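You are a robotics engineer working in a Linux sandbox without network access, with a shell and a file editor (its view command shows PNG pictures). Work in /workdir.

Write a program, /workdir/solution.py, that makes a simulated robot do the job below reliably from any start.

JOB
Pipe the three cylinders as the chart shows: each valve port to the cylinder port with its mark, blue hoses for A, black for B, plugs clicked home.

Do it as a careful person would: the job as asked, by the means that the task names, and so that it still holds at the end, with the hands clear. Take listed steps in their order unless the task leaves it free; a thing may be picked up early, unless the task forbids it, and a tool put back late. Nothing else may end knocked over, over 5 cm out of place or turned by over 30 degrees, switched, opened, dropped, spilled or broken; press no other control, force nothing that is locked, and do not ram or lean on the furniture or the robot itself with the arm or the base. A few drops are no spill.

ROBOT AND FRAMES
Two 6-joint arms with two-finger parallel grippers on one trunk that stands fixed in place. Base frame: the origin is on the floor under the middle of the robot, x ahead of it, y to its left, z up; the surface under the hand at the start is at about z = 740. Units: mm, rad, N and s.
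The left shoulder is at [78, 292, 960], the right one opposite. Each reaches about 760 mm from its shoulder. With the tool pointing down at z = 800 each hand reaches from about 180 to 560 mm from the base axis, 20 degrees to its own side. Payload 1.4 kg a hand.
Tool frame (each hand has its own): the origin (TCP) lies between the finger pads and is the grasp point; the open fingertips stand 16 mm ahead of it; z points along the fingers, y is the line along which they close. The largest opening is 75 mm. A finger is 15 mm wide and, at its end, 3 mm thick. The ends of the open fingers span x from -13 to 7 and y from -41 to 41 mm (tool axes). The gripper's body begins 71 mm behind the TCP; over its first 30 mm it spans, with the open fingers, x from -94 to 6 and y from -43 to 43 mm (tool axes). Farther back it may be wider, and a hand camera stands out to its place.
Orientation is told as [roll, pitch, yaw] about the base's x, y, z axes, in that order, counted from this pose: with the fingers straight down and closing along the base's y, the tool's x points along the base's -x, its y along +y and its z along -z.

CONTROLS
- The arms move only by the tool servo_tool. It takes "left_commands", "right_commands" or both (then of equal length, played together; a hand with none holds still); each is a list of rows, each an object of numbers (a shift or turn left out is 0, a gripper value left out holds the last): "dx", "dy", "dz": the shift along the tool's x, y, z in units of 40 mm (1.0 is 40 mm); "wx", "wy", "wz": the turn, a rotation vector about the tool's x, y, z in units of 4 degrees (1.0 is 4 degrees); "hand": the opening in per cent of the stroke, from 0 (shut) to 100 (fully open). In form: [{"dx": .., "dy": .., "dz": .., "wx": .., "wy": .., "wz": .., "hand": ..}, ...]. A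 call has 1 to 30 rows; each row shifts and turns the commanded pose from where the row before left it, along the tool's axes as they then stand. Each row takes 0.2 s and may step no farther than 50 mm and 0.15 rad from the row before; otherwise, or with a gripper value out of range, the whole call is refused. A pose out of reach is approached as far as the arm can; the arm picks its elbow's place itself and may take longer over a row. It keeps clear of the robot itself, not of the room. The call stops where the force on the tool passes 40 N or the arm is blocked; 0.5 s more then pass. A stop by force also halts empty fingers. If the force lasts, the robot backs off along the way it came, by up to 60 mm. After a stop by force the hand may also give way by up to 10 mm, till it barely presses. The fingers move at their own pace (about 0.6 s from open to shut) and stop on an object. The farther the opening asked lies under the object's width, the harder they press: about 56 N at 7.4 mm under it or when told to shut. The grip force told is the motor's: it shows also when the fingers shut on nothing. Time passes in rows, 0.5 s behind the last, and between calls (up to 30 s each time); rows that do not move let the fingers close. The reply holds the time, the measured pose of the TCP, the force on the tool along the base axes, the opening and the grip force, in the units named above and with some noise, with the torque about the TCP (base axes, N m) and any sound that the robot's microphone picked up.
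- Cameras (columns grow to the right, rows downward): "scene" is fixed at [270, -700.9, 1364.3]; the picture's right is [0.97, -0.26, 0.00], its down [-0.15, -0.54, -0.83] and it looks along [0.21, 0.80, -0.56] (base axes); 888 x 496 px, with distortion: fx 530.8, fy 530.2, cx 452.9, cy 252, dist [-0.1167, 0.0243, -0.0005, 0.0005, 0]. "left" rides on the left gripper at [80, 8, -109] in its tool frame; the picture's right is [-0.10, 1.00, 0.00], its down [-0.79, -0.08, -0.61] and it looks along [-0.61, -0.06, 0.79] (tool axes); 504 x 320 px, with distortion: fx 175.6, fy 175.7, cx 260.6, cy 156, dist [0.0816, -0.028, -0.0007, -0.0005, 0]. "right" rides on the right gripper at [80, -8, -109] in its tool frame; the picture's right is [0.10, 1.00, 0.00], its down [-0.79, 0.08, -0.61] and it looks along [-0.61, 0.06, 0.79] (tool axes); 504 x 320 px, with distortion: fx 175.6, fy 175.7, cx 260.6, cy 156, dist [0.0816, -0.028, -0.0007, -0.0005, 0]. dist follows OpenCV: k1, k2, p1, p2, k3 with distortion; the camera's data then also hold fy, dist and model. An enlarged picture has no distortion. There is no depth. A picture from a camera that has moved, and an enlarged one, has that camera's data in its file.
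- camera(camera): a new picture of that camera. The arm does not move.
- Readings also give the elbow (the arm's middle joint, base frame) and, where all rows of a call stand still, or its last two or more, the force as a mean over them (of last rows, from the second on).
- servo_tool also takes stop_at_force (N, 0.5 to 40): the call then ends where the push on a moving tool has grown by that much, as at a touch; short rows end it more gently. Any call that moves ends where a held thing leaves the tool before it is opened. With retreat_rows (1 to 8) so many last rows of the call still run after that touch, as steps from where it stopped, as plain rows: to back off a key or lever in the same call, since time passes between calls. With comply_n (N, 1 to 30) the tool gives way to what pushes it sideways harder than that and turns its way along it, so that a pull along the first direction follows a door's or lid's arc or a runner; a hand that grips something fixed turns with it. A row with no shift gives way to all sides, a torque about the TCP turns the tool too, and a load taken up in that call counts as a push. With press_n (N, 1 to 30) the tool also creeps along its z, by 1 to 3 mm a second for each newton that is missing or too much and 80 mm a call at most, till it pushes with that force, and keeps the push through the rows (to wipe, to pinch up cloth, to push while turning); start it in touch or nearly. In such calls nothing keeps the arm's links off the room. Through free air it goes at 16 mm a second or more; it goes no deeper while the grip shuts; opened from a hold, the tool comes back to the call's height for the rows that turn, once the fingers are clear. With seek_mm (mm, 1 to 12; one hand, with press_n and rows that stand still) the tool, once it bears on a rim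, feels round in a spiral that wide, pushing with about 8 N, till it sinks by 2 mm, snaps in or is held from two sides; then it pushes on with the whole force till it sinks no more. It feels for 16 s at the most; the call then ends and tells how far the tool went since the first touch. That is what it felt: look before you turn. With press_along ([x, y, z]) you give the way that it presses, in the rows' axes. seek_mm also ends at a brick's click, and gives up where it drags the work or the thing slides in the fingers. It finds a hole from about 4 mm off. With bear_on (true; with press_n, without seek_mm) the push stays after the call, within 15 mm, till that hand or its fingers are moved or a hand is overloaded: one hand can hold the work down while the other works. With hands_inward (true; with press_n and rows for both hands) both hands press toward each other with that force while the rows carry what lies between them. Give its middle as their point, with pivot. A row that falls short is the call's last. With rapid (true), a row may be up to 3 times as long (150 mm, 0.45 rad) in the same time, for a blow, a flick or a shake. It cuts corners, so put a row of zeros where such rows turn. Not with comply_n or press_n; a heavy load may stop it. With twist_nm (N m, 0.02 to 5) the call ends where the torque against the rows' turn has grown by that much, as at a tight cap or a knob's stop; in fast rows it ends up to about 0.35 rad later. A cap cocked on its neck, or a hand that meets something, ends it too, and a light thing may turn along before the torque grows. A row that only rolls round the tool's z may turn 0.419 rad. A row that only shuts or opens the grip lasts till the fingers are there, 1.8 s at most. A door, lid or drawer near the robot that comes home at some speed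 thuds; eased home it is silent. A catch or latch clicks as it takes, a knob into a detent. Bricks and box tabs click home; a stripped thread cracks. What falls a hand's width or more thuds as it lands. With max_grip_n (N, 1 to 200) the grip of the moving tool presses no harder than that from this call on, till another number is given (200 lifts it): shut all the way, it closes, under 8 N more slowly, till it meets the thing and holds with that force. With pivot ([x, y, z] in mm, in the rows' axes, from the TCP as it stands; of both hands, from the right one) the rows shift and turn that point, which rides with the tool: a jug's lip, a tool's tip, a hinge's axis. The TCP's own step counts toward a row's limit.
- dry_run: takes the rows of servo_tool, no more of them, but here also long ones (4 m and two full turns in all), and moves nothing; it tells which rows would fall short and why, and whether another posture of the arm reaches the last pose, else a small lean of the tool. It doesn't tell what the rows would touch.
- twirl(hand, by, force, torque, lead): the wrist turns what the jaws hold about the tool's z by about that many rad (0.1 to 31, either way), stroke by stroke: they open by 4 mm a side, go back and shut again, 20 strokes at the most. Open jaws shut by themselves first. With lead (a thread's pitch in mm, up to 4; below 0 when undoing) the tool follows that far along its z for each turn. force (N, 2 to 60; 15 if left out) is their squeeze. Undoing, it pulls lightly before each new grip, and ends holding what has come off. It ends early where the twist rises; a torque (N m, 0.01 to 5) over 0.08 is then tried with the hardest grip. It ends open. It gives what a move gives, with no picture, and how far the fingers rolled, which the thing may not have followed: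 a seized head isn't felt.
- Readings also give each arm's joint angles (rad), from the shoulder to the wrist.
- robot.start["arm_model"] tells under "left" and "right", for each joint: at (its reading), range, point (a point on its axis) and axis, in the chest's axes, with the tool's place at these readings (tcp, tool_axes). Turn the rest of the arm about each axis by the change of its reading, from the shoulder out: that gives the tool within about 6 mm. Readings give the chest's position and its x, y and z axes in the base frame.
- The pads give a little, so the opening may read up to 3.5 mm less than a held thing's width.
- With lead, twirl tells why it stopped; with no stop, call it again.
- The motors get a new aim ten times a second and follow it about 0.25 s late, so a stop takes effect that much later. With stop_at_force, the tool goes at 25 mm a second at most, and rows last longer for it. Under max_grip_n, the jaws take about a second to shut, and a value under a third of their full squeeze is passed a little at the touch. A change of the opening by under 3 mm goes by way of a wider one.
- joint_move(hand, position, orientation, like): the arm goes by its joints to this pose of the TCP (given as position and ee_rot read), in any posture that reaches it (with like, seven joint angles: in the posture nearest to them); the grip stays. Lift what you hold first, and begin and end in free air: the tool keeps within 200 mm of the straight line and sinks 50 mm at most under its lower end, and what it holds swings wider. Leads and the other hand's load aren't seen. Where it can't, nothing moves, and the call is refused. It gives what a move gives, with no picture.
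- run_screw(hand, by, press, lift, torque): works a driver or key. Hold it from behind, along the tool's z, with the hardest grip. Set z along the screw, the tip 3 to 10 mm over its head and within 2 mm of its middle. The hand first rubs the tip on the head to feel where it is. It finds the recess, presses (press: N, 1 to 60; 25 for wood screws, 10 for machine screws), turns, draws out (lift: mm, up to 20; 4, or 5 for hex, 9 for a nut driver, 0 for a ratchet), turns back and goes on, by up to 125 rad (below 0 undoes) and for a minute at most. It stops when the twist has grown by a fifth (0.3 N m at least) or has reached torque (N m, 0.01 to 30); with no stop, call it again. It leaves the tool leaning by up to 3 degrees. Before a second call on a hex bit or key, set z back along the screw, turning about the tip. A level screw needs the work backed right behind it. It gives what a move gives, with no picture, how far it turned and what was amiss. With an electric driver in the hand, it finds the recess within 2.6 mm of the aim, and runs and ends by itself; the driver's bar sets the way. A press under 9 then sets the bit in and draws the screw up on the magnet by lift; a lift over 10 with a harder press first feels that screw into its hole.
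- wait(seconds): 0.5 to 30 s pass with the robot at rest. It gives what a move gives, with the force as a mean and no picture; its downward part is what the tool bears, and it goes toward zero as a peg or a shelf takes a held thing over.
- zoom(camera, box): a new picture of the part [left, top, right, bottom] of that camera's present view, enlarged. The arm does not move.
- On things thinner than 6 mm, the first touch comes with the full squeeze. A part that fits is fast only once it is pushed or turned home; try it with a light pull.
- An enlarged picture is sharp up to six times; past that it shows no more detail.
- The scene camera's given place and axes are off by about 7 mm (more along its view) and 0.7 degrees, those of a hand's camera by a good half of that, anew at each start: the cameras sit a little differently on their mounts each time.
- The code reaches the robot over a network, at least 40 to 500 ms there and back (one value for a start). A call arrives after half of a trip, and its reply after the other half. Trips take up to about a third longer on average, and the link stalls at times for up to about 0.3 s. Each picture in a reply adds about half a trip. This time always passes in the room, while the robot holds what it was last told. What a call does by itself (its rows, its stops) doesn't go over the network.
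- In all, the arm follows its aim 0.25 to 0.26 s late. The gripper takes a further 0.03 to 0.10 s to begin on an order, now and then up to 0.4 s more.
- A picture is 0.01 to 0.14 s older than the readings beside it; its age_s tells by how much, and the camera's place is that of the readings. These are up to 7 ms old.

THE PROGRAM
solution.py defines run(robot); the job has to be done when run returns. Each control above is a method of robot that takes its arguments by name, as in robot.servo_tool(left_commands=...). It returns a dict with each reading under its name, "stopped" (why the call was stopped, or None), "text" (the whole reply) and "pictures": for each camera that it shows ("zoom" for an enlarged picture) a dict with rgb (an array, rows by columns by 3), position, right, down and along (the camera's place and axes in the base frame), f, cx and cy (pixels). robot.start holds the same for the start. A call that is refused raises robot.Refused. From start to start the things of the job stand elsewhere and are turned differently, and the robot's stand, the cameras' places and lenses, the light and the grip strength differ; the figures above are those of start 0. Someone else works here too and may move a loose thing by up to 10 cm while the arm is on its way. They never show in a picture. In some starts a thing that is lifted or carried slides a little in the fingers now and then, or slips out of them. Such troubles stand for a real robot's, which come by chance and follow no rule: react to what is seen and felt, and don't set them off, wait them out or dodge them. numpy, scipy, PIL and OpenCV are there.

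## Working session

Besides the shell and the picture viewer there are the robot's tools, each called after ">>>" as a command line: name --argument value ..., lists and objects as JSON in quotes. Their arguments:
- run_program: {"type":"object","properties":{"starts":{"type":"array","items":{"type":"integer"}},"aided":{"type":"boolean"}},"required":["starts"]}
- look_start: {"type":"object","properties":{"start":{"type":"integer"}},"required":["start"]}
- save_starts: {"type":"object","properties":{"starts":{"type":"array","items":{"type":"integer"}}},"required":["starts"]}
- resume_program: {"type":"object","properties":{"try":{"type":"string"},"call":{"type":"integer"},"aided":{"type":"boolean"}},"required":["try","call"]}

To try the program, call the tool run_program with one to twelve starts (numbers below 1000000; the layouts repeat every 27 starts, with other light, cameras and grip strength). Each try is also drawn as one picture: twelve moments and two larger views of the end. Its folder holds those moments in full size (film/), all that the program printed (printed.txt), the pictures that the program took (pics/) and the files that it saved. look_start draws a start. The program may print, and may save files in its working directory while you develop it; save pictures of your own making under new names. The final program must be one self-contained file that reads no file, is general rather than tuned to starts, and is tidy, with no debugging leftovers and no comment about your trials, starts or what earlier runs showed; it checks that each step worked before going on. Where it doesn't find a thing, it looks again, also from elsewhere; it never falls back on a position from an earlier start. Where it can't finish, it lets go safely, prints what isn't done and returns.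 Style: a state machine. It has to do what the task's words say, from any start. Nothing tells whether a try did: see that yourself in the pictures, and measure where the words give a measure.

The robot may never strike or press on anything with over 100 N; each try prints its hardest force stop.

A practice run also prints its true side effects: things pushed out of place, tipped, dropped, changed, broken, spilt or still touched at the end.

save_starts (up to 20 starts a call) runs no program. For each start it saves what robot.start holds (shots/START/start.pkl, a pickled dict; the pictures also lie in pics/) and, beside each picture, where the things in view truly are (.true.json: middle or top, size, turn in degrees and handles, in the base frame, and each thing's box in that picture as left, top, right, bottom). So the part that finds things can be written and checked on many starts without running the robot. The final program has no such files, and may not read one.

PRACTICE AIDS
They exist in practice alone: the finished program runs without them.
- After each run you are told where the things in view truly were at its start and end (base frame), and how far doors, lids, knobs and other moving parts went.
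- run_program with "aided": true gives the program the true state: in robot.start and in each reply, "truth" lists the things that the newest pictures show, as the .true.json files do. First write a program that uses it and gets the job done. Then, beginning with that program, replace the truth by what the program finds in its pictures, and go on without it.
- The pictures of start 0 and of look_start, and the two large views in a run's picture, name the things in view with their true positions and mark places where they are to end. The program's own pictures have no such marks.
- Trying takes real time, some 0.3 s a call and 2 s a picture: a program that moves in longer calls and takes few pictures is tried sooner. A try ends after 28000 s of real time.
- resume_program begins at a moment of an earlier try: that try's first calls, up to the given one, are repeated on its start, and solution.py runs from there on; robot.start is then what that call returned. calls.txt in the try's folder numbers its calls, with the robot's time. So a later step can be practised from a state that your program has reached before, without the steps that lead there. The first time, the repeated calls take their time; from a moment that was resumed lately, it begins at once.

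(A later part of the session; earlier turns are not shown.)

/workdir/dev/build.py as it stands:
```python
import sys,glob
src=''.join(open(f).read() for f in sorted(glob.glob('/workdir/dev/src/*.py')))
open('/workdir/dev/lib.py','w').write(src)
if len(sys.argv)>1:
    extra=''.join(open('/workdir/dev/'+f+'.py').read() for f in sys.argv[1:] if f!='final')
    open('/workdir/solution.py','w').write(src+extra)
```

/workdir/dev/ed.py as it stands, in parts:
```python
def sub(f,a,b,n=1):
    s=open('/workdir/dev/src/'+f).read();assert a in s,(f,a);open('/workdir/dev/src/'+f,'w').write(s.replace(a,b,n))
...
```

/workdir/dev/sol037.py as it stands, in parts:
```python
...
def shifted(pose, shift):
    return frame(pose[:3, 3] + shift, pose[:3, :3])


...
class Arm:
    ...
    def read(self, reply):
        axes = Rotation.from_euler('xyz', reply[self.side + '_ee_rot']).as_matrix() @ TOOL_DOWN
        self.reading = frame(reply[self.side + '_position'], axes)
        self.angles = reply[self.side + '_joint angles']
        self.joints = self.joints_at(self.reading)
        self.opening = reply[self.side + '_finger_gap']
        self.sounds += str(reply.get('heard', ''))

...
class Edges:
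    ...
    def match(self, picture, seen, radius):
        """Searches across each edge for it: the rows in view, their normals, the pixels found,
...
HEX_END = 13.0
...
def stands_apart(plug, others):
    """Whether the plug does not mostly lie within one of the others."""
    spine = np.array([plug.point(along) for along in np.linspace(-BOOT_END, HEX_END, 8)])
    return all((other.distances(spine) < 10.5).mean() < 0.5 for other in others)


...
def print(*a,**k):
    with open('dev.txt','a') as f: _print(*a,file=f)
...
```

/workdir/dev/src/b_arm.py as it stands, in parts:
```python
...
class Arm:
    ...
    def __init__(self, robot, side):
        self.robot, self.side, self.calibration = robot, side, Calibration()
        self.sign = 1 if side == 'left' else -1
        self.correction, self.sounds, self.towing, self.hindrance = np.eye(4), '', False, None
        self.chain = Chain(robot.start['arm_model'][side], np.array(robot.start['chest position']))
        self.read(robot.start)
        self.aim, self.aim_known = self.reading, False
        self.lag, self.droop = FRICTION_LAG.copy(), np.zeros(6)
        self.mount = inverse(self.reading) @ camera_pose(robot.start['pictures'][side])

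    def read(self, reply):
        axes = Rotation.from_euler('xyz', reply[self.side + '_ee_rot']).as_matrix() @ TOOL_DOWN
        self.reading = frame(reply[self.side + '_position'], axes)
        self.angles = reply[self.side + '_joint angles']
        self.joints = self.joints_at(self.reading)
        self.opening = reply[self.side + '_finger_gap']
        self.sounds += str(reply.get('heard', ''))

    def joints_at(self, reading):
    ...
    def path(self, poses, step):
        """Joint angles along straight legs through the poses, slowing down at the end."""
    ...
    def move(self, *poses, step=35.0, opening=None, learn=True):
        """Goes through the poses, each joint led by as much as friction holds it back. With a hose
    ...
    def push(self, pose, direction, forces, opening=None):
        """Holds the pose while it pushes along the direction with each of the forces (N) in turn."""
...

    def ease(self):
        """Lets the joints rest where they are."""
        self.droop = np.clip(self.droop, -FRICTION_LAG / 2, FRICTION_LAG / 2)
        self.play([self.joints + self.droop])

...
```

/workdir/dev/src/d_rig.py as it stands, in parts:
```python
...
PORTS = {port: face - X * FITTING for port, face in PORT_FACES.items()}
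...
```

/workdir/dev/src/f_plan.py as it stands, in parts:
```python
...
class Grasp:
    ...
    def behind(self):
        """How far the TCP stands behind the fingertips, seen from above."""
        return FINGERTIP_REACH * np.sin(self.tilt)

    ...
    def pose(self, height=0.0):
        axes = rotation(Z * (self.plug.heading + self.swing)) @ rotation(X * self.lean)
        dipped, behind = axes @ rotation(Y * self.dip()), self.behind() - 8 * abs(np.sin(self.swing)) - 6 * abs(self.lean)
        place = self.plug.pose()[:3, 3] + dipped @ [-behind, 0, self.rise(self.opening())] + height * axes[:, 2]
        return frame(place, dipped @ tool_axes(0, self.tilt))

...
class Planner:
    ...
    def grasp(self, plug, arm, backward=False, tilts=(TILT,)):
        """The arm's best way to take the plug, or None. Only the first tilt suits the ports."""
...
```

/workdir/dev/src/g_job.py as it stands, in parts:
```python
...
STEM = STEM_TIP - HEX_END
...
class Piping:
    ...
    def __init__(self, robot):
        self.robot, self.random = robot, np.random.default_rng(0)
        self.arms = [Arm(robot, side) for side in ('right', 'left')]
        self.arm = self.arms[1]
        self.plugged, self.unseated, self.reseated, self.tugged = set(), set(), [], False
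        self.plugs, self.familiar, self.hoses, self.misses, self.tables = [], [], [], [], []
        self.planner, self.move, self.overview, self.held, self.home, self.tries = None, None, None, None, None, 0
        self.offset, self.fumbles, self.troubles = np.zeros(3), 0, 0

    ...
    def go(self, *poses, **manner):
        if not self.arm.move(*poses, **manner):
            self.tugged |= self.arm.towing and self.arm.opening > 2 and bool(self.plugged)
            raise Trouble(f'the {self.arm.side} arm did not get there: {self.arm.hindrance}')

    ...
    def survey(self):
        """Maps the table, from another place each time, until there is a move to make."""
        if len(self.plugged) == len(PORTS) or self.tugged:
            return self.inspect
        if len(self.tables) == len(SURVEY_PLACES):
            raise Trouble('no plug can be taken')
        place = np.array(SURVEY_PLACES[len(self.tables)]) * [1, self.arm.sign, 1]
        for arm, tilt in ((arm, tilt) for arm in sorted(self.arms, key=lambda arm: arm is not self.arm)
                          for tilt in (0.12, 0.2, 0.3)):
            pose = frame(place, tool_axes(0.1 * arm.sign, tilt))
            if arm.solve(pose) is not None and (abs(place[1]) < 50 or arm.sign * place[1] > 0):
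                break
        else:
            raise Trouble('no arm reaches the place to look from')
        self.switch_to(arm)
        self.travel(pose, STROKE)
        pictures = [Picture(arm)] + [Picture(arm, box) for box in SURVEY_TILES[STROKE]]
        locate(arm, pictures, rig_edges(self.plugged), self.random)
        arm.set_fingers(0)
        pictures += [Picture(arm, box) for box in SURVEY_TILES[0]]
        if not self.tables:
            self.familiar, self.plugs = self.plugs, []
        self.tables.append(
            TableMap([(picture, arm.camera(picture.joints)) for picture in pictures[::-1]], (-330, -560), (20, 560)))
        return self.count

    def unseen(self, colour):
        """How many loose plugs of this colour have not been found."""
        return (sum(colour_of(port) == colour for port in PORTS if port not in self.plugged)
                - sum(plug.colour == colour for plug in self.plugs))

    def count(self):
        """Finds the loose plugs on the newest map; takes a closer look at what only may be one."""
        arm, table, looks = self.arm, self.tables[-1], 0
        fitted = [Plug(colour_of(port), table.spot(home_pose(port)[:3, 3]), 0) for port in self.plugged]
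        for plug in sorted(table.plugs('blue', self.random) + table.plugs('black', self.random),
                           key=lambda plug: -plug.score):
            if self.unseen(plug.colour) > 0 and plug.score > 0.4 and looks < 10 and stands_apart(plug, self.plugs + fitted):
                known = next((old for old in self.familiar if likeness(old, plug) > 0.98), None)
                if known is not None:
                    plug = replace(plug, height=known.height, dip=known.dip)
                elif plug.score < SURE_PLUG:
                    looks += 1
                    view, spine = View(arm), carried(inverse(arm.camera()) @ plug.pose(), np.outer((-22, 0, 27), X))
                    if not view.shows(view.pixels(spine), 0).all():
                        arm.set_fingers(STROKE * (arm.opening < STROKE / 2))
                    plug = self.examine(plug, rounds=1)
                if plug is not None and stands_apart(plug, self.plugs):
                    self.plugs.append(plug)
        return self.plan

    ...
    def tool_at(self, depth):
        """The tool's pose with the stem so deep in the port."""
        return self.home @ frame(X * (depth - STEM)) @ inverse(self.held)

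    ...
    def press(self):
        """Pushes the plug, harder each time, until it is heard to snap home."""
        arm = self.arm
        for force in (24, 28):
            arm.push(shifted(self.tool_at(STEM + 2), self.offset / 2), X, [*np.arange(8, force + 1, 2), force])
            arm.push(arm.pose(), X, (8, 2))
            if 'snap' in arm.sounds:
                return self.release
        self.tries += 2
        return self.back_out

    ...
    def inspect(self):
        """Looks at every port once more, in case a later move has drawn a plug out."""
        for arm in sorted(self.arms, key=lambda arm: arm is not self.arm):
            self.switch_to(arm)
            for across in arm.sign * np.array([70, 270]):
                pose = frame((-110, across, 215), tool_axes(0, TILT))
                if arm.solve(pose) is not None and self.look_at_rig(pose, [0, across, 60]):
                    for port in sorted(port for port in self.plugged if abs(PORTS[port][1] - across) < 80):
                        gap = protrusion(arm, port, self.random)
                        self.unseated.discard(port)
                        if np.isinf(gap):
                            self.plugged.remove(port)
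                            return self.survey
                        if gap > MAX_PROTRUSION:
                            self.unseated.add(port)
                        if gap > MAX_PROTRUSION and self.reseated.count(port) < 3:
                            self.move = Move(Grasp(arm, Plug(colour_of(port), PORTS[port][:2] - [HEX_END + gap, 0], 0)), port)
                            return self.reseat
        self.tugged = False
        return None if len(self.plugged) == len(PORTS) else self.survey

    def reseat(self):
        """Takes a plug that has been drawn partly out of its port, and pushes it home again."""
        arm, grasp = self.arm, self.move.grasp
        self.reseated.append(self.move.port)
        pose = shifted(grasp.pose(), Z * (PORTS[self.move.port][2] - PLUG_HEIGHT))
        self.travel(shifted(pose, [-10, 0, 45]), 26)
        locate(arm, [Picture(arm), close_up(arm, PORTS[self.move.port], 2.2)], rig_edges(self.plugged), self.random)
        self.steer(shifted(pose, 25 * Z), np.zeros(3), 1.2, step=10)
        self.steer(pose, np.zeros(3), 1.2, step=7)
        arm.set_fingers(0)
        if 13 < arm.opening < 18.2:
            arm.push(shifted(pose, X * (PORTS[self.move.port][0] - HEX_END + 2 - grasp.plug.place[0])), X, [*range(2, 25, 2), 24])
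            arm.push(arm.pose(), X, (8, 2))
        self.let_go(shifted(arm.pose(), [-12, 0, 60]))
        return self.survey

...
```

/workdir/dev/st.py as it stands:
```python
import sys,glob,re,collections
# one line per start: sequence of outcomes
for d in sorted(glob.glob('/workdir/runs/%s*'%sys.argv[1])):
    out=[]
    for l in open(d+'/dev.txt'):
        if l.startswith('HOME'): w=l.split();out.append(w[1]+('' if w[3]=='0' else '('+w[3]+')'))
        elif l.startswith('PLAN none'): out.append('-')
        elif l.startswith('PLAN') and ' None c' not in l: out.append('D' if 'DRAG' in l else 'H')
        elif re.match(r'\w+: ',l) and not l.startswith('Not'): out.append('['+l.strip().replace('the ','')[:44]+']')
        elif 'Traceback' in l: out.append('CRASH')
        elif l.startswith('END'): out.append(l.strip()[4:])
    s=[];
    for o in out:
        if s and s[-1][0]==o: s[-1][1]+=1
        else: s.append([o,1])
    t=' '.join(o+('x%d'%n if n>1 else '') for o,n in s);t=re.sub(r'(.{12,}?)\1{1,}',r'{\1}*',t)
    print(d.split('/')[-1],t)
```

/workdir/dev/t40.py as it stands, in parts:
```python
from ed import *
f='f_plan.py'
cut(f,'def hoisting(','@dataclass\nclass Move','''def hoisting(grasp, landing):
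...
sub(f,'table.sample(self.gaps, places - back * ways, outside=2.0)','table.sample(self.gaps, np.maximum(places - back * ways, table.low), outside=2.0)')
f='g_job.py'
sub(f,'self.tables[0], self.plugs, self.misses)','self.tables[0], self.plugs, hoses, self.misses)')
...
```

```bash
cd /workdir/dev && cat > t65.py <<'E'
import glob,re,sys,numpy as np
# along-plug offset of first align fit against grasp swing / lean
rows=[]
for d in sorted(glob.glob('/workdir/runs/03[4679]_*')+glob.glob('/workdir/runs/04*')):
    plan=None;pk=None;first=False
    try: L=open(d+'/dev.txt').read().split('\n')
    except: continue
    for l in L:
        m=re.match(r'PLAN \d+s (\w+) \w+\(([-\d]+),([-\d]+),([-\d]+)\|.*sw ([-\d]+) ln ([-\d]+) t ([-\d]+)',l)
        if m: plan=(m[1],)+tuple(map(float,m.groups()[1:]));first=True;hoist='land' in l
        if l.startswith('   fit pick'): pk=np.array(l.split('[')[1].split(']')[0].split(),float)
        if l.startswith('   gap'): gap=float(l.split()[1])
        if l.startswith('   fit align') and first:
            first=False;t=np.array(l.split('[')[1].split(']')[0].split(),float)
            rows.append((d[-11:],plan,t,float(l.split()[3]),hoist,gap))
import collections
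g=collections.defaultdict(list)
for r in rows:
    if r[3]>0.4: g[(abs(r[1][4]),abs(r[1][5]))].append(r[2][[0,2,4]])
for k in sorted(g):
    a=np.array(g[k]);print(k,len(a),'x %.1f sd %.1f min %.1f max %.1f'%(a[:,0].mean(),a[:,0].std(),a[:,0].min(),a[:,0].max()),'z %.1f sd %.1f'%(a[:,1].mean(),a[:,1].std()))
for r in rows:
    if r[2][0]<-4.5 or r[2][0]>4.5: print(r[0],r[1],r[2],r[3:])
E
python3 t65.py; sed -n 345,396p /workdir/runs/037_start44/dev.txt | cut -c1-170
```

```text
(0.0, 0.0) 268 x 0.2 sd 2.0 min -7.4 max 5.3 z -0.6 sd 0.9
(0.0, 12.0) 11 x 0.0 sd 2.7 min -3.8 max 4.8 z -3.4 sd 1.5
(0.0, 22.0) 2 x -2.2 sd 1.0 min -3.2 max -1.2 z -2.8 sd 1.3
(12.0, 0.0) 47 x -0.6 sd 2.1 min -4.4 max 4.5 z -0.9 sd 1.0
(12.0, 12.0) 5 x -2.2 sd 3.0 min -5.1 max 3.2 z -2.1 sd 2.1
(12.0, 22.0) 2 x -6.6 sd 1.9 min -8.4 max -4.7 z -4.8 sd 2.5
(24.0, 0.0) 27 x -5.5 sd 2.5 min -10.6 max -0.7 z -0.7 sd 1.3
(24.0, 12.0) 3 x -6.5 sd 4.8 min -10.1 max 0.2 z -1.3 sd 1.0
034_start25 ('left', -233.0, 299.0, 97.0, 0.0, 0.0, 30.0) [-7.4 -0.3  1.4 -1.6  0.9  0.2] (0.78, False, 16.1)
034_start26 ('left', -143.0, 38.0, 77.0, -24.0, -12.0, 30.0) [-10.1  -0.3  -0.1  -6.3   0.6  -0.3] (0.72, True, 13.9)
034_start26 ('left', -122.0, 352.0, 10.0, 0.0, 0.0, 30.0) [ 5.  -0.4 -0.2  0.7 -1.7 -0.4] (0.7, True, 15.9)
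034_start27 ('left', -121.0, 220.0, 40.0, 0.0, 0.0, 30.0) [  4.8   0.1  -1.9 -12.8  -0.1  -0.1] (0.65, True, 15.7)
034_start27 ('right', -87.0, -344.0, -9.0, 0.0, 0.0, 30.0) [ 4.8  0.6 -1.1 -0.3 -0.9 -0.2] (0.68, False, 16.0)
034_start29 ('right', -117.0, -357.0, -54.0, 0.0, 0.0, 30.0) [-4.9  0.  -0.4 11.2  0.1 -0.4] (0.79, False, 15.9)
034_start29 ('left', -151.0, 315.0, -140.0, 24.0, 0.0, 30.0) [-6.2  0.1  0.1  1.3 -1.9 -0.1] (0.77, False, 15.9)
034_start29 ('left', -187.0, 364.0, -125.0, 24.0, 0.0, 30.0) [-5.4  0.2 -0.  -4.7 -0.6  0.4] (0.78, False, 16.0)
034_start32 ('left', -148.0, 148.0, 91.0, -24.0, -0.0, 30.0) [-6.1 -0.1 -3.4  3.5  0.8  0.2] (0.72, True, 15.8)
034_start33 ('left', -209.0, 267.0, 82.0, -12.0, 22.0, 30.0) [-4.7 -0.4 -2.3  6.4  0.5 -0. ] (0.71, True, 13.8)
034_start34 ('left', -130.0, 131.0, 82.0, -24.0, -0.0, 30.0) [-6.7  0.2 -0.7  2.8 -0.9 -0.3] (0.71, True, 15.9)
036_start37 ('left', -128.0, 188.0, 85.0, -24.0, -0.0, 30.0) [-5.6 -0.3 -0.1  4.9  0.5  0.2] (0.75, True, 16.3)
036_start39 ('left', -139.0, 186.0, 94.0, -24.0, -0.0, 30.0) [-7.6 -0.  -0.4 -0.8  0.1  0. ] (0.74, True, 15.8)
036_start39 ('left', -243.0, 274.0, 100.0, -12.0, 12.0, 30.0) [-5.1  0.3  0.1 -6.9 -2.3  0.2] (0.69, True, 14.0)
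036_start53 ('left', -145.0, 151.0, 91.0, -24.0, -0.0, 30.0) [-9.8 -0.5 -0.   0.7  0.8 -0.4] (0.79, True, 15.7)
036_start54 ('left', -252.0, 108.0, -151.0, 24.0, 0.0, 30.0) [-5.4 -0.2 -0.1 -1.1  0.6 -0.8] (0.79, False, 16.0)
036_start61 ('left', -130.0, 130.0, 82.0, -24.0, -0.0, 30.0) [ -8.4  -0.1  -0.  -12.4   0.3  -0. ] (0.76, True, 15.8)
037_start42 ('left', -213.0, 157.0, 72.0, -24.0, -0.0, 30.0) [-6.8 -0.3 -0.7 11.5 -0.3 -0.1] (0.73, True, 15.8)
037_start43 ('right', -186.0, 320.0, 163.0, -24.0, -12.0, 30.0) [ -9.7  -0.5  -2.5 -16.7 -12.2  -1.9] (0.67, False, 14.0)
037_start44 ('right', -99.0, -40.0, -83.0, 24.0, 0.0, 30.0) [-6.6  0.3 -2.1 -9.5  1.5 -0.1] (0.63, True, 15.4)
037_start45 ('right', -118.0, -120.0, -95.0, 24.0, 0.0, 30.0) [-8.4 -0.2 -5.3 -1.   3.7  0.4] (0.6, True, 15.9)
037_start45 ('left', -31.0, 245.0, 91.0, 0.0, -12.0, 30.0) [ 4.8 -0.1 -2.8  7.5  1.4 -0.2] (0.64, True, 13.9)
037_start45 ('left', -214.0, 186.0, 89.0, -24.0, -0.0, 30.0) [-5.6  0.1 -0.2  3.4 -0.7 -0. ] (0.72, True, 15.7)
037_start46 ('left', -207.0, 232.0, 82.0, -24.0, -0.0, 30.0) [-10.6   0.5   1.2  11.4  -0.2  -0.6] (0.78, True, 15.8)
037_start47 ('right', -109.0, -166.0, -88.0, 24.0, 0.0, 30.0) [-6.7  0.5 -1.3 13.7  0.5  0.1] (0.64, True, 16.0)
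037_start47 ('left', -198.0, 250.0, 109.0, -24.0, -0.0, 30.0) [-7.5 -0.1  0.1  9.2 -0.5 -0.3] (0.77, True, 16.0)
037_start47 ('left', -182.0, -331.0, -85.0, -12.0, 22.0, 30.0) [-8.4  0.3 -7.3  6.4  1.7  1.9] (0.65, True, 13.4)
037_start47 ('right', -202.0, 54.0, 104.0, 0.0, 0.0, 30.0) [  5.3   0.5  -4.8 -14.8   0.4   0.4] (0.64, True, 15.3)
037_start47 ('right', -193.0, -46.0, 144.0, 0.0, 0.0, 30.0) [ 4.8  0.3 -1.7 -5.1 -0.7  0.1] (0.62, False, 15.7)
037_start48 ('right', -83.0, -282.0, -20.0, 0.0, 0.0, 30.0) [  4.6   0.2  -0.4 -11.2  -2.   -0.1] (0.78, False, 15.8)
037_start48 ('right', -199.0, -263.0, -146.0, 24.0, 0.0, 30.0) [-8.   0.4 -1.   0.8  1.6 -0.8] (0.58, False, 15.8)
   push 2 [14.9 -1.5  0.5] [-7.8, 1.3, 0.7] 15.8
HOME c3A tries 0 n 8
   fit confirm 399 0.72 [ 3.   1.2  0.4 10.7  0.7  0.9] 
   out c3A -0.4
   loc 401 survey right (319, 0.9) [-0.6 -0.3 -0.6 -0.1 -0.   0. ]
   count 4 unseen 0 0
PLAN 2s right bla(-99,-40,-83|0.77) sw 24 ln 0 t 30 gc 9.4 -> v2B None c 16 land bla(-130,-384,-90|0.00) pic 410
   links blu(-219,289,83|0.96)-blu(-198,-168,-88|0.94):40 bla(-146,361,15|0.79)-bla(-99,-40,-83|0.77):40
   loc 410 plan right (185, 0.81) [0.1 1.5 0.5 0.1 0.  0.2]
pick call 541 pic 412
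   fit pick 412 0.61 [ 3.9  3.4 -6.1 -2.6 -2.1  0.7] bla(-99,-40,-83|0.77)
   steer 3 [0.9 0.4 0.3]
   gap 15.4
align call 563 pic 414
   steer 2 [-1.9  0.9  1.4]
   fit align 414 0.63 [-6.6  0.3 -2.1 -9.5  1.5 -0.1] 
   loc 416 align right (301, 0.82) [-0.1  0.1 -0.6 -0.2 -0.1  0.1]
   tip [-26.5   1.3  -1.9] True
enter call 571 pic 419
   steer 1 [0.6 0.2 0.5]
   push 5 [ 9.6 -2.1 -0.2] [-10.1, -5.2, 0.7] 15.3
   fit enter 419 0.65 [ 0.  -0.  -0.  14.3  0.  -0. ] 
   loc 421 enter right (344, 0.8) [-1.3  0.9 -0.6  0.1 -0.1  0.3]
   tip [ 8.2 -0.5 -0.6] True
   push 24 [21.6 -6.9  2.4] [-30.3, -6.4, 1.0] 15.3
   push 2 [15.  -1.7 -0.9] [-8.2, -2.9, 1.5] 15.3
   push 28 [22.7 -7.7  3. ] [-33.6, -6.7, 0.7] 15.3
   push 2 [15.  -2.1 -0.8] [-8.5, -0.8, 2.2] 15.3
enter call 582 pic 424
   steer 1 [-0.1  0.1  0.2]
   push 5 [ 9.9 -1.9 -0.3] [-10.0, -3.5, 0.0] 15.3
   fit enter 424 0.66 [-0.1 -0.   0.  13.9 -0.1 -0. ] 
   loc 426 enter right (346, 0.79) [-1.4  0.8 -0.6  0.1 -0.1  0.3]
   tip [ 8.3 -0.3 -0.6] True
   push 24 [21.5 -6.9  2.3] [-30.1, -7.2, 0.6] 15.3
   push 2 [14.9 -2.  -0.9] [-8.0, -2.0, 2.3] 15.3
   ! 591 servo_tool stopped in row 12 (right hand): the arm was blocked (hand on something outs []
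   push 28 [16.3 -1.5  0.5] [0.1, 2.3, 0.2] 15.3
   push 2 [15.  -1.8 -0.8] [-6.4, 0.0, 2.0] 15.3
enter call 594 pic 429
   steer 5 [1.4 0.8 0.6]
   push 5 [ 9.5 -1.9 -0.5] [-11.0, -4.1, 0.3] 15.3
   fit enter 429 0.66 [-0.   0.   0.  13.4 -0.1  0. ] 
   loc 431 enter right (344, 0.8) [-1.3  0.8 -0.6  0.1 -0.1  0.3]
   tip [ 8.1 -0.3 -0.8] True
   push 24 [21.4 -6.6  2.3] [-29.6, -5.6, 0.7] 15.3
   push 2 [14.7 -1.8 -1.1] [-9.2, -3.3, 1.3] 15.3
   push 28 [22.5 -7.7  2.6] [-35.5, -7.8, 1.4] 15.3
   push 2 [15.  -2.  -0.8] [-9.2, -2.4, 1.5] 15.3
back_out: the plug does not go into valve 2B
recover call 609 pic 434
   loc 434 survey right (316, 0.91) [-0.3 -0.3 -0.7 -0.1  0.  -0. ]
```

```bash
cd /workdir/dev && cp -r src src_bak9 && cat > /tmp/e.py <<'E'
import sys; sys.path.insert(0,'/workdir/dev')
from ed import *
sub('f_plan.py',"self.behind() - 8 * abs(np.sin(self.swing)) - 6 * abs(self.lean)","self.behind() - 6 * abs(self.lean)")
sub('b_arm.py',"""        self.correction, self.sounds, self.towing, self.hindrance = np.eye(4), '', False, None
""","""        self.correction, self.sounds, self.hindrance = np.eye(4), '', None
        self.towing, self.tugged = False, False
""")
sub('b_arm.py',"""        self.sounds += str(reply.get('heard', ''))
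""","""        heard = str(reply.get('heard', ''))
        self.sounds += heard
        self.tugged |= 'pop' in heard
""")
sub('b_arm.py',"""    def ease(self):""","""    def thrust(self, pose, force):
        \"\"\"Pushes towards the ports, up to this force, and eases off again within the same call.\"\"\"
        self.push(pose, X, [*range(6, force, 2), *[force] * 6, force / 2, 6, 2])

    def ease(self):""")
sub('g_job.py',"""        self.plugged, self.unseated, self.reseated, self.tugged = set(), set(), [], False""","""        self.plugged, self.unseated, self.reseated = set(), set(), []""")
sub('g_job.py',"self.tugged |= self.arm.towing and self.arm.opening > 2 and bool(self.plugged)","self.arm.tugged |= self.arm.towing and self.arm.opening > 2 and bool(self.plugged)")
sub('g_job.py',"len(self.plugged) == len(PORTS) or self.tugged:","len(self.plugged) == len(PORTS) or any(arm.tugged for arm in self.arms):")
sub('g_job.py',"""        self.tugged = False
        return None if""","""        for arm in self.arms:
            arm.tugged = False
        return None if""")
sub('g_job.py',"""            arm.push(shifted(self.tool_at(STEM + 2), self.offset / 2), X, [*np.arange(8, force + 1, 2), force])
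            arm.push(arm.pose(), X, (8, 2))
""","""            arm.thrust(shifted(self.tool_at(STEM + 2), self.offset / 2), force)
""")
sub('g_job.py',"""            arm.push(shifted(pose, X * (PORTS[self.move.port][0] - HEX_END + 2 - grasp.plug.place[0])), X, [*range(2, 25, 2), 24])
            arm.push(arm.pose(), X, (8, 2))
""","""            arm.thrust(shifted(pose, X * (PORTS[self.move.port][0] - HEX_END + 2 - grasp.plug.place[0])), 24)
""")
sub('g_job.py',"""            if self.unseen(plug.colour) > 0 and plug.score > 0.4 and looks < 10 and stands_apart(plug, self.plugs + fitted):
""","""            likely = plug.score > (0.63 if plug.place[0] > -35 else 0.4)
            if likely and self.unseen(plug.colour) > 0 and looks < 10 and stands_apart(plug, self.plugs + fitted):
""")
E
python3 /tmp/e.py; python3 build.py hooks; cat src/c_see.py src/d_rig.py
```

```text
# ---------------------------------------------------------------- pictures and edge models

NOT_BLUE, LIGHT, NOT_RED, ANY_CHANGE = range(4)


def camera_pose(picture):
    axes = np.array([picture['right'], picture['down'], picture['along']]).T
    return frame(picture['position'], Rotation.from_matrix(axes).as_matrix())


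class View:
    """How a hand's camera maps points to pixels, and which pixels the gripper hides."""

    def __init__(self, arm, data=None):
        data = data or arm.robot.start['pictures'][arm.side]
        self.focal = np.array([data['f'], data.get('fy', data['f'])])
        self.middle = np.array([data['cx'], data['cy']]) - 0.5
        self.dist = data.get('dist', np.zeros(5))
        self.hidden = np.zeros(data['rgb'].shape[:2], np.uint8)
        self.size = np.array(self.hidden.shape[::-1])
        for part in gripper_outline(arm.opening):
            self.hide(carried(inverse(arm.true_mount()), part))

    def pixels(self, points):
        """Where points, given in the camera's frame, show."""
        depth = np.maximum(points[..., 2], 1.0)
        x, y = points[..., 0] / depth, points[..., 1] / depth
        k1, k2, p1, p2 = self.dist[:4]
        if not k1:
            return np.stack([x, y], -1) * self.focal + self.middle
        square = np.minimum(x * x + y * y, 3.2)
        gain = 1 + k1 * square + k2 * square * square
        bent = [x * gain + 2 * p1 * x * y + p2 * (square + 2 * x * x),
                y * gain + 2 * p2 * x * y + p1 * (square + 2 * y * y)]
        return np.stack(bent, -1) * self.focal + self.middle

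    def hide(self, corners):
        outline = np.clip(self.pixels(corners), -5000, 5000).astype(np.int32)
        cv2.fillConvexPoly(self.hidden, cv2.convexHull(outline), 1)

    def shows(self, pixels, border=3):
        inside = np.all((pixels >= border) & (pixels <= self.size - 1 - border), -1)
        column, row = np.moveaxis(np.clip(pixels, 0, self.size - 1).astype(int), -1, 0)
        return inside & (self.hidden[row, column] == 0)


class Picture(View):
    """A picture from a hand's camera, whole or an enlarged part of it."""

    def __init__(self, arm, box=None):
        if box is None:
            data = arm.robot.camera(camera=arm.side)['pictures'][arm.side]
        else:
            data = arm.robot.zoom(camera=arm.side, box=[int(v) for v in box])['pictures']['zoom']
        super().__init__(arm, data)
        self.rgb, self.blurs = np.asarray(data['rgb'], np.float32), {}
        self.joints = arm.joints_at(camera_pose(data) @ inverse(arm.mount))
        red, green, blue = cv2.split(cv2.GaussianBlur(self.rgb, (0, 0), 0.6))
        self.channels = np.dstack([250 * (red - blue) / (red + blue + 80), 0.7 * red + 0.3 * green, green - red])

    def blurred(self, sigma):
        level = round(4 * np.log2(sigma))
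        if level not in self.blurs:
            self.blurs[level] = cv2.GaussianBlur(self.channels, (0, 0), 2 ** (level / 4))
        return self.blurs[level]


def close_up(arm, point, times):
    """A picture of what lies round a point of the rig's frame, enlarged so many times."""
    view = View(arm)
    part = view.size / times
    corner = np.clip(view.pixels(carried(inverse(arm.camera()), point)) - part / 2, 0, view.size - part)
    return Picture(arm, np.r_[corner, corner + part])


def gripper_outline(opening):
    """Convex parts, in the tool's frame, that cover what the camera sees of the gripper."""
    finger = np.array([(9, -1, 19), (9, 5, 19), (-4, -1, 19), (-20, -1, -3), (9, -1, -60), (9, 32, -60),
                       (9, 32, -71), (-60, -1, -36), (-60, 20, -50)], float) + Y * opening / 2
    body = [(x, y, z) for x in (9, -94) for y in (-50, 50) for z in (-52, -110)]
    return finger, finger * [1, -1, 1], np.array(body, float)


def rises(channels, pixels, half, which):
    """How much the chosen channel rises from half a step before each pixel to half a step behind it."""
    outer, inner = (cv2.remap(channels, (pixels + side * half).astype(np.float32), None, cv2.INTER_LINEAR,
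                              borderMode=cv2.BORDER_REPLICATE) for side in (1, -1))
    change = np.dstack([outer - inner, 0.7 * np.linalg.norm(outer - inner, axis=-1)])
    return np.take_along_axis(change, which.astype(int)[..., None], -1)[..., 0]


class Edges:
    """Points on a thing's edges. Each has a tangent, a normal that points to the side where its
    channel is higher, the way its face looks, a weight and how far (mm) it may be searched for."""

    def __init__(self, tolerance=0.3, rows=np.zeros((0, 15))):
        self.tolerance, self.rows = tolerance, rows

    def only(self, chosen):
        return Edges(self.tolerance, self.rows[chosen])

    def add(self, point, tangent, normal, facing, channel, weight, reach):
        self.rows = np.vstack([self.rows, np.r_[point, unit(tangent), unit(normal), facing, channel, weight, reach]])

    def line(self, start, end, normal, facing, channel, count, weight=1.0, reach=9.0):
        for share in (np.arange(count) + 0.5) / count:
            self.add(start + (end - start) * share, end - start, normal, facing, channel, weight, reach)

    def rectangle(self, centre, across, up, facing, channel):
        for out, along, count in ((across, up, 3), (-across, up, 3), (up, across, 4), (-up, across, 4)):
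            self.line(centre + out - 0.85 * along, centre + out + 0.85 * along, out, facing, channel, count)

    def circle(self, centre, across, up, radius, channel, count, sense=1, weight=1.0, reach=9.0):
        for angle in np.arange(count) * 2 * np.pi / count:
            out = across * np.cos(angle) + up * np.sin(angle)
            facing = np.cross(across, up)
            self.add(centre + radius * out, np.cross(facing, out), sense * out, facing, channel, weight, reach)

    def in_view(self, picture, seen):
        """The rows that show if the thing has the pose `seen` in the camera's frame, with their
        pixels, their normals in the picture and the pixels that a millimetre spans there."""
        points, tangents, normals, facings = np.split(self.rows[:, :12], 4, axis=1)
        local = carried(seen, points)
        pixels = picture.pixels(local)
        along = picture.pixels(carried(seen, points + 0.1 * tangents)) - pixels
        across = unit(along[:, ::-1] * [1, -1])
        width = 10 * ((picture.pixels(carried(seen, points + 0.1 * normals)) - pixels) * across).sum(1)
        scale = picture.focal[0] / np.linalg.norm(local, axis=1)
        good = picture.shows(pixels) & (((facings @ seen[:3, :3].T) * local).sum(1) <= 0)
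        good &= (np.abs(width) > 0.2 * scale) & (np.abs(width) * self.rows[:, 14] > 3) & (local[:, 2] > 20)
        return self.rows[good], pixels[good], (across * np.sign(width)[:, None])[good], scale[good]

    def match(self, picture, seen, radius):
        """Searches across each edge for it: the rows in view, their normals, the pixels found,
        whether one was found, and the pixels that a millimetre spans."""
        rows, pixels, normals, scale = self.in_view(picture, seen)
        if not len(rows):
            return rows, normals, pixels, np.zeros(0, bool), scale
        shares = np.linspace(-1, 1, 25)
        span = np.maximum(np.minimum(radius, rows[:, 14]) * scale, 2.0)
        probes = pixels[:, None] + normals[:, None] * (shares * span[:, None])[..., None]
        half = (normals * np.clip(0.22 * scale, 0.7, 1.6)[:, None])[:, None]
        rise = rises(picture.channels, probes, half, rows[:, 12:13])
        best = (rise * (1 - 0.4 * shares ** 2)).argmax(1)
        peak = rise[np.arange(len(best)), best]
        near = np.abs(shares - shares[best][:, None]) * span[:, None] < np.maximum(2.5, 0.6 * scale)[:, None]
        mass = np.maximum(rise - 0.6 * peak[:, None], 0) * near
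        offset = (mass * shares).sum(1) / (mass.sum(1) + 1e-9) * span
        return rows, normals, pixels + normals * offset[:, None], (best > 0) & (best < 24) & (peak > 5), scale

    def fit(self, pictures, seen, centre, covariance, radii):
        """Pulls the pose onto the pictures' edges, held back by its covariance (of a twist about
        centre, in the thing's frame). Returns the pose, the information that the edges gave,
        the number of edge points in view and the share of them that agree."""
        total, firmness = np.zeros(6), np.linalg.inv(covariance)
        for radius in radii:
            matches = [(picture, *self.match(picture, seen, radius)) for picture in pictures]
            for _ in range(3):
                information, pull, agreeing = np.zeros((6, 6)), np.zeros(6), 0
                for picture, rows, normals, found, good, scale in matches:
                    points, noise = rows[:, :3], np.hypot(0.6, self.tolerance * scale)
                    across = [(picture.pixels(carried(seen, points + 0.1 * d)) * normals).sum(1)
                              for d in (np.zeros(3), X, Y, Z)]
                    miss = (found * normals).sum(1) - across[0]
                    slope = 10 * (np.array(across[1:]) - across[0]).T
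                    slope = np.c_[slope, np.cross(points - centre, slope)]
                    lenience = np.maximum(noise, radius * scale / 3)
                    weight = good * (rows[:, 13] / noise) ** 2 / (1 + (miss / lenience) ** 2)
                    information += slope.T @ (slope * weight[:, None])
                    pull += slope.T @ (weight * miss)
                    agreeing += (good & (np.abs(miss) < 1.3 * noise)).sum()
                step = np.linalg.solve(information + firmness, pull - firmness @ total)
                seen, total = seen @ twist_frame(step, centre), total + step
        count = sum(len(match[1]) for match in matches)
        return seen, information, count, agreeing / max(count, 1)

    def scores(self, picture, seen, centre, twists, blur):
        """How well the blurred picture agrees with the edges, for each twist of the pose."""
        rows, _, normals, scale = self.in_view(picture, seen)
        wide = rows[:, 14] >= min(blur, 9)
        rows, normals, scale = rows[wide], normals[wide], scale[wide]
        if not len(rows):
            return np.zeros(len(twists))
        channels = picture.blurred(0.6 * blur * np.median(scale))
        turns = Rotation.from_rotvec(twists[:, 3:]).as_matrix()
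        points = (rows[:, :3] - centre) @ turns.transpose(0, 2, 1) + centre + twists[:, None, :3]
        pixels = picture.pixels(carried(seen, points))
        half = normals * np.maximum(blur * scale, 1.2)[:, None]
        rise = rises(channels, pixels, half, rows[None, :, 12])
        return (np.clip(rise, -10, 25) * picture.shows(pixels, 0)) @ rows[:, 13]

    def strength(self, picture, seen, blur):
        return self.scores(picture, seen, np.zeros(3), np.zeros((1, 6)), blur)[0] / self.rows[:, 13].sum()

    def search(self, picture, seen, centre, covariance, blurs, random):
        """Closes in on the best pose by drawing ever narrower samples of twists."""
        mean = np.zeros(6)
        for blur in blurs:
            twists = random.multivariate_normal(np.zeros(6), covariance, 300)
            scores = self.scores(picture, seen @ twist_frame(mean, centre), centre, twists, blur)
            best = twists[np.argsort(-scores)[:24]]
            mean, covariance = mean + best[:8].mean(0), 1.5 * np.cov(best.T)
        return seen @ twist_frame(mean, centre)


# ---------------------------------------------------------------- the rig and the calibration

FITTING = 12.0
COLOURS = {'A': 'blue', 'B': 'black'}
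PORT_FACES = {('valve', mark): np.array([0, (2.5 - k) * 38, 50.0])
              for k, mark in enumerate(('1A', '1B', '2A', '2B', '3A', '3B'))}
PORT_FACES.update({('cylinder', mark): np.array(place, float) for mark, place in (
    ('1A', (0, 200, 50)), ('1B', (0, 344, 50)), ('2A', (50, 72, 128)), ('2B', (50, -72, 128)),
    ('3A', (0, -200, 50)), ('3B', (0, -344, 50)))})
PORTS = {port: face - X * FITTING for port, face in PORT_FACES.items()}


def other_port(port):
    return 'cylinder' if port[0] == 'valve' else 'valve', port[1]


def colour_of(port):
    return COLOURS[port[1][1]]


def add_rings(edges, port):
    edges.circle(PORTS[port], Z, Y, 3.8, LIGHT, 12, reach=2.0)
    edges.circle(PORTS[port], Z, Y, 4.9, LIGHT, 12, sense=-1, reach=2.0)
    if port[1].endswith('A'):
        edges.circle(PORTS[port], Z, Y, 7.9, NOT_BLUE, 12)
    return edges


def rig_edges(plugged=()):
    """The labels, port rings, cylinder caps, base plate and buttons."""
    edges = Edges()
    for port, face in PORT_FACES.items():
        blue, valve, top = port[1].endswith('A'), port[0] == 'valve', face + 25.4 * Z
        if blue or valve:
            channel = NOT_BLUE if blue else LIGHT
            edges.rectangle(face + 17.2 * Z, 12.05 * Y, 6.7 * Z, -X, channel)
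            edges.rectangle(top + 12.1 * X, 12.15 * Y, 8.5 * X, Z, channel)
        if port not in plugged:
            add_rings(edges, port)
        if not valve:
            for side in (Y, -Y):
                corner = top + 13.9 * side - 3 * Z
                edges.line(corner, corner - 32 * Z, side, -side, LIGHT, 5, 0.5)
                edges.line(corner + 34 * X, corner + 34 * X - 32 * Z, side, side, LIGHT, 5, 0.3)
            edges.line(top + 34 * X - 10 * Y, top + 34 * X + 10 * Y, X, Z, LIGHT, 4, 0.5)
    front, back = np.array([1.7, 0, 1.25]), np.array([103.7, 0, 10.9])
    edges.line(front - 434 * Y, front + 434 * Y, -Z, -X, NOT_BLUE, 70, 0.6)
    for side in (Y, -Y):
        end = back + 439 * side
        edges.line(back + 125 * side, end - 5 * side, X, Z, NOT_BLUE, 20, 0.5)
        edges.line(end - 4 * X, end - 100 * X, side, Z, NOT_BLUE, 8, 0.7)
    for across in (-94.1, -18.1, 57.9):
        edges.circle(np.array([38, across, 94.5]), X, Y, 4.1, NOT_RED, 8)
    return edges


def finger_edges(opening):
    edges = Edges()
    for side in (1, -1):
        root, tip, heel, toe, inner, outer = (
            np.array([x, side * (opening / 2 + y), z]) for x, y, z in (
                (7, 6.83, -14), (7, 1.7, 14), (-33, 0.35, -20), (-6, -0.8, 11), (7, 0.5, 12.45), (7, 2.5, 12.45)))
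        edges.line(tip, root, side * Y, X, LIGHT, 10)
        edges.line(toe, heel, -side * Y, -side * Y, LIGHT, 10)
        edges.line(inner, outer, Z, X, LIGHT, 2)
    return edges


class Calibration:
    """The rig's place and an arm's joint offsets, sag and camera mount, from views of the rig."""

    VIEW_NOISE = spread(0.7, 0.2)

    def __init__(self):
        self.expected = np.r_[490, -20, 740, 0, np.zeros(6), 0, 0.0007, 0.0012, 0.007, 0.03, 0, np.zeros(6)]
        self.deviation = np.r_[35, 70, 6, 0.04, 0.02, 0.02, 0.02, 0.07, 0.04, 0.04,
                               0.001, 0.001, 0.001, 0.005, 0.012, 0.001, [3.0] * 3, [0.008] * 3]
        self.values, self.covariance = self.expected.copy(), np.diag(self.deviation ** 2)
        self.views = []

    def expect(self, part, values, deviation):
        """Before the first view: what is known of a part of the values from elsewhere."""
        self.expected[part], self.deviation[part] = values, deviation
        self.values, self.covariance = self.expected.copy(), np.diag(self.deviation ** 2)

    def predict(self, arm, joints):
        """The camera's pose in the rig's frame, and its twist for each of the values."""
        tool, rig = arm.pose(joints), arm.rig()
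        camera, to_rig = tool @ arm.true_mount(), rig[:3, :3].T
        by_joint = np.kron(np.eye(2), to_rig) @ arm.chain.jacobian(
            arm.true_joints(joints), carried(rig, camera[:3, 3]))[1]
        slope = np.zeros((6, len(self.values)))
        slope[:3, :3], slope[:, 3] = -to_rig, -np.r_[np.cross(Z, camera[:3, 3]), Z]
        slope[:, OFFSETS], slope[:, SAG] = by_joint, by_joint * arm.chain.weight_torques(joints)
        slope[:3, OFFSETS] -= to_rig @ arm.chain.start_levers
        slope[:, MOUNT] = np.kron(np.eye(2), tool[:3, :3])
        slope[:3, MOUNT][:, 3:] = np.cross(tool[:3, :3].T, camera[:3, 3] - tool[:3, 3]).T
        return camera, slope

    def doubt(self, slope):
        return slope @ self.covariance @ slope.T + self.VIEW_NOISE

    def add(self, arm, joints, camera, information):
        information = np.linalg.solve(np.eye(6) + information @ self.VIEW_NOISE, information)
        self.views.append((joints, camera, information))
        for _ in range(3 if len(self.views) < 8 else 1):
            normal = np.diag(self.deviation ** -2.0)
            pull = normal @ (self.expected - self.values)
            for joints, camera, information in self.views:
                predicted, slope = self.predict(arm, joints)
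                miss = twist_between(predicted, camera)
                weight = information / max(1.0, miss @ information @ miss / 20)
                normal, pull = normal + slope.T @ weight @ slope, pull + slope.T @ weight @ miss
            self.covariance = np.linalg.inv(normal)
            self.values = self.values + self.covariance @ pull


def find_fingers(arm, picture, random):
    """Pins the camera's mount down by where the open fingers show. False if they are not made out."""
    picture.hidden[:] = 0
    edges, doubt = finger_edges(arm.opening), spread(3, 0.05)
    starts = [edges.search(picture, inverse(arm.mount), np.zeros(3), doubt, (3, 2.5, 2, 1.5, 1.5), random)
              for _ in range(4)]
    fits = [edges.fit([picture], start, np.zeros(3), doubt, (3, 2, 1.5, 1.5)) for start in starts]
    seen, _, _, share = max(fits, key=lambda fit: fit[3])
    if share >= 0.6:
        arm.calibration.expect(slice(MOUNT.start, MOUNT.start + 3), -(arm.mount @ seen)[:3, 3], 0.6)
    return share >= 0.6


def locate(arm, pictures, edges, random, learn=True, least=50):
    """Finds the camera's pose from the rig's edges in pictures taken at one pose, and corrects the
    arm by it. False if the rig is not made out, or shows fewer than the least edge points."""
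    calibration, first, arm.correction = arm.calibration, pictures[0], np.eye(4)
    camera, slope = calibration.predict(arm, first.joints)
    doubt, centre, seen = calibration.doubt(slope), camera[:3, 3], inverse(camera)
    blur = np.sqrt(np.trace(doubt[:3, :3]) + np.trace(doubt[3:, 3:]) * np.linalg.norm(centre[::2]) ** 2)
    fits = [edges.fit(pictures, seen, centre, 2 * doubt, (5, 3, 2, 1.2))]
    if fits[0][3] < 0.7 and (blur > 12 or fits[0][2] > 0.8 * least):
        starts = [edges.search(first, seen, centre, 5 * doubt, (6, 5, 4, 3, 2.5, 2), random) for _ in range(2)]
        if blur > 12:
            twists = random.multivariate_normal(np.zeros(6), 1.5 * doubt, 6000)
            scores = np.concatenate([edges.scores(first, seen, centre, part, 10) for part in np.split(twists, 6)])
            starts += [edges.search(first, seen @ twist_frame(twist, centre), centre, spread(6, 1.3),
                                    (9, 7, 6, 5, 4, 3, 2.5, 2), random) for twist in twists[np.argsort(-scores)[:8]]]
        fits += [edges.fit(pictures, start, inverse(start)[:3, 3], 2 * doubt, (5, 3, 2, 1.2)) for start in starts]
    seen, information, count, share = max(fits, key=lambda fit: fit[2] * fit[3])
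    if count < least or share < (0.6 if blur > 12 else 0.5):
        return False
    if learn:
        calibration.add(arm, first.joints, inverse(seen), information)
    arm.correction = arm.camera(first.joints) @ seen
    return True
```

```bash
cd /workdir/dev && python3 st.py 037 | cut -c1-600; python3 st.py 036 | cut -c1-500
```

```text
037_start40 v3B c3B v3A c3A Hx2 v1A c1A H [pick: left arm did not get there: stopped in] H v1B c1B v2B c2B v2A [pick: left arm did not get there: stopped in] c2A calls 823 real 2435
037_start41 v3B c3B v3A c3A Hx2 v1B c1B v1A c1A H [pick: left arm did not get there: stopped in] v2A c2A(1) [pick: right arm did not get there: out of re] v2B - D c2B calls 878 real 2681
037_start42 v3B c3B v3A c3A v1B(1) c1B v1A c1A v2A{ [align: left arm did not get there: held back] D}*x2 c2A(1) [pick: there is no room to take plug]x2 H v2B c2B calls 947 real 2588
037_start43 v1B c1B v3A c3A v3B c3B v1A c1A H v2B - D -x5 [survey: no plug can be taken] - D - Dx2 c2B D Hx2 [hoist: left arm did not get there: held back] [seat: c2B stands out inf] [seat: v2B stands out 2] -x5 [survey: no plug can be taken] - D - D H - c2B D H [pick: fingers shut to 3 mm, not on plug alon] H [hoist: left arm did not get there: held back]x2 v2A Dx2 [align: plug sits too badly in fingers for cy] c2A(1) calls 1720 real 5040
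037_start44 v3B c3B v1A c1A v1B c1B H v3A D c3A [back_out: plug does not go into valve 2B] v2A c2A v2B c2B calls 844 real 2582
037_start45 v3A c3A [back_out: plug sits too badly in fingers for] v3B [align: plug sits too badly in fingers for cy] c3B v1B c1B Hx2 v1A c1A v2A c2A H v2B c2B calls 857 real 2462
037_start46 v3B c3B v1B c1B v3A c3A [align: plug sits too badly in fingers for va] v1A c1A H v2A [pick: fingers shut to 0 mm, not on plug alon] D c2A v2B c2B calls 823 real 2518
037_start47 [back_out: plug does not go into valve 3B] [lay_down: right arm did not get there: held ] v3A c3A [pick: fingers shut to 0 mm, not on plug alon] v1B c1B v3B c3B H v1A c1A H v2A c2A v2B [align: right arm did not get there: stopped ] D H - H c2B calls 995 real 3123
037_start48 v3B c3B v3A c3A H [pick: plug slipped from fingers] v1A c1A v1B(3) c1B v2B [back_out: plug sits too badly in fingers for] c2B v2A{ H [pick: there is no room to take plug]}* H [pick: plug is not where it was seen] H [pick: there is no room to take plug] D c2A calls 948 real 2574
037_start49 v3A c3A v3B c3B H v1B(1) c1B H [lay_down: right arm did not get there: held ]x2 H v1A c1A(1) [hoist: left arm did not get there: held back] [lay_down: left arm did not get there: held b] H [lay_down: left arm did not get there: held b]x2 [seat: c1A stands out 5] [pick: fingers shut to 0 mm, not on plug alon] H v2B c2B H v2A c2A calls 1085 real 3217
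036_start35 v3B c3B v3A c3A v1B c1B H [hoist: left arm did not get there: held back] v1A c1A v2A c2A Hx2 v2B c2B calls 875 real 2598
036_start36 v3B c3B v3A c3A H v1A c1A v1B c1B v2B c2B v2A c2A(2) calls 718 real 2046
036_start37 v3B c3B v3A c3A v1A c1A v1B c1B H v2A c2A v2B c2B calls 685 real 1870
036_start38 v1A c1A v1B c1B v3B c3B v3A c3A H v2B c2B H v2A c2A calls 741 real 2272
036_start39 v1A c1A(1) v1B [pick: fingers shut to 4 mm, not on plug alon] - D - H - c1B v3B c3B v3A c3A H v2B c2B v2A c2A calls 836 real 2399
036_start52 v3B c3B H v1A c1A v1B(1) c1B v3A c3A H v2B c2B H v2A c2A calls 781 real 2320
036_start53 v3A(1) c3A v3B c3B H [align: plug sits too badly in fingers for va] v1A c1A v1B c1B(1) H v2B [align: right arm did not get there: held bac] [lay_down: right arm did not get there: held ] D [pick: right arm did not get there: stopped i] c2B H v2A(1) c2A calls 996 real 2691
036_start54 v3B c3B v3A c3A v1A c1A v1B c1B H v2B c2B v2A{ -x5 [survey: no plug can be taken]}* - D -x5 [survey: no plug can be taken] - D c2A calls 1115 real 3107
036_start55 v3B [pick: there is no room to take plug] H c3B [hoist: right arm did not get there: held bac] [lay_down: right arm did not get there: out o]x3 v1B c1B v3A c3A H v1A c1A v2B c2B v2A c2A(1) calls 792 real 2172
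036_start61 v3B [pick: right arm did not get there: stopped i] c3B v3A c3A v1A c1A [pick: there is no room to take plug] H [pick: fingers shut to 3 mm, not on plug alon] H [lay_down: right arm did not get there: held ]x2 v1B c1B H v2A c2A v2B c2B calls 829 real 2329
```

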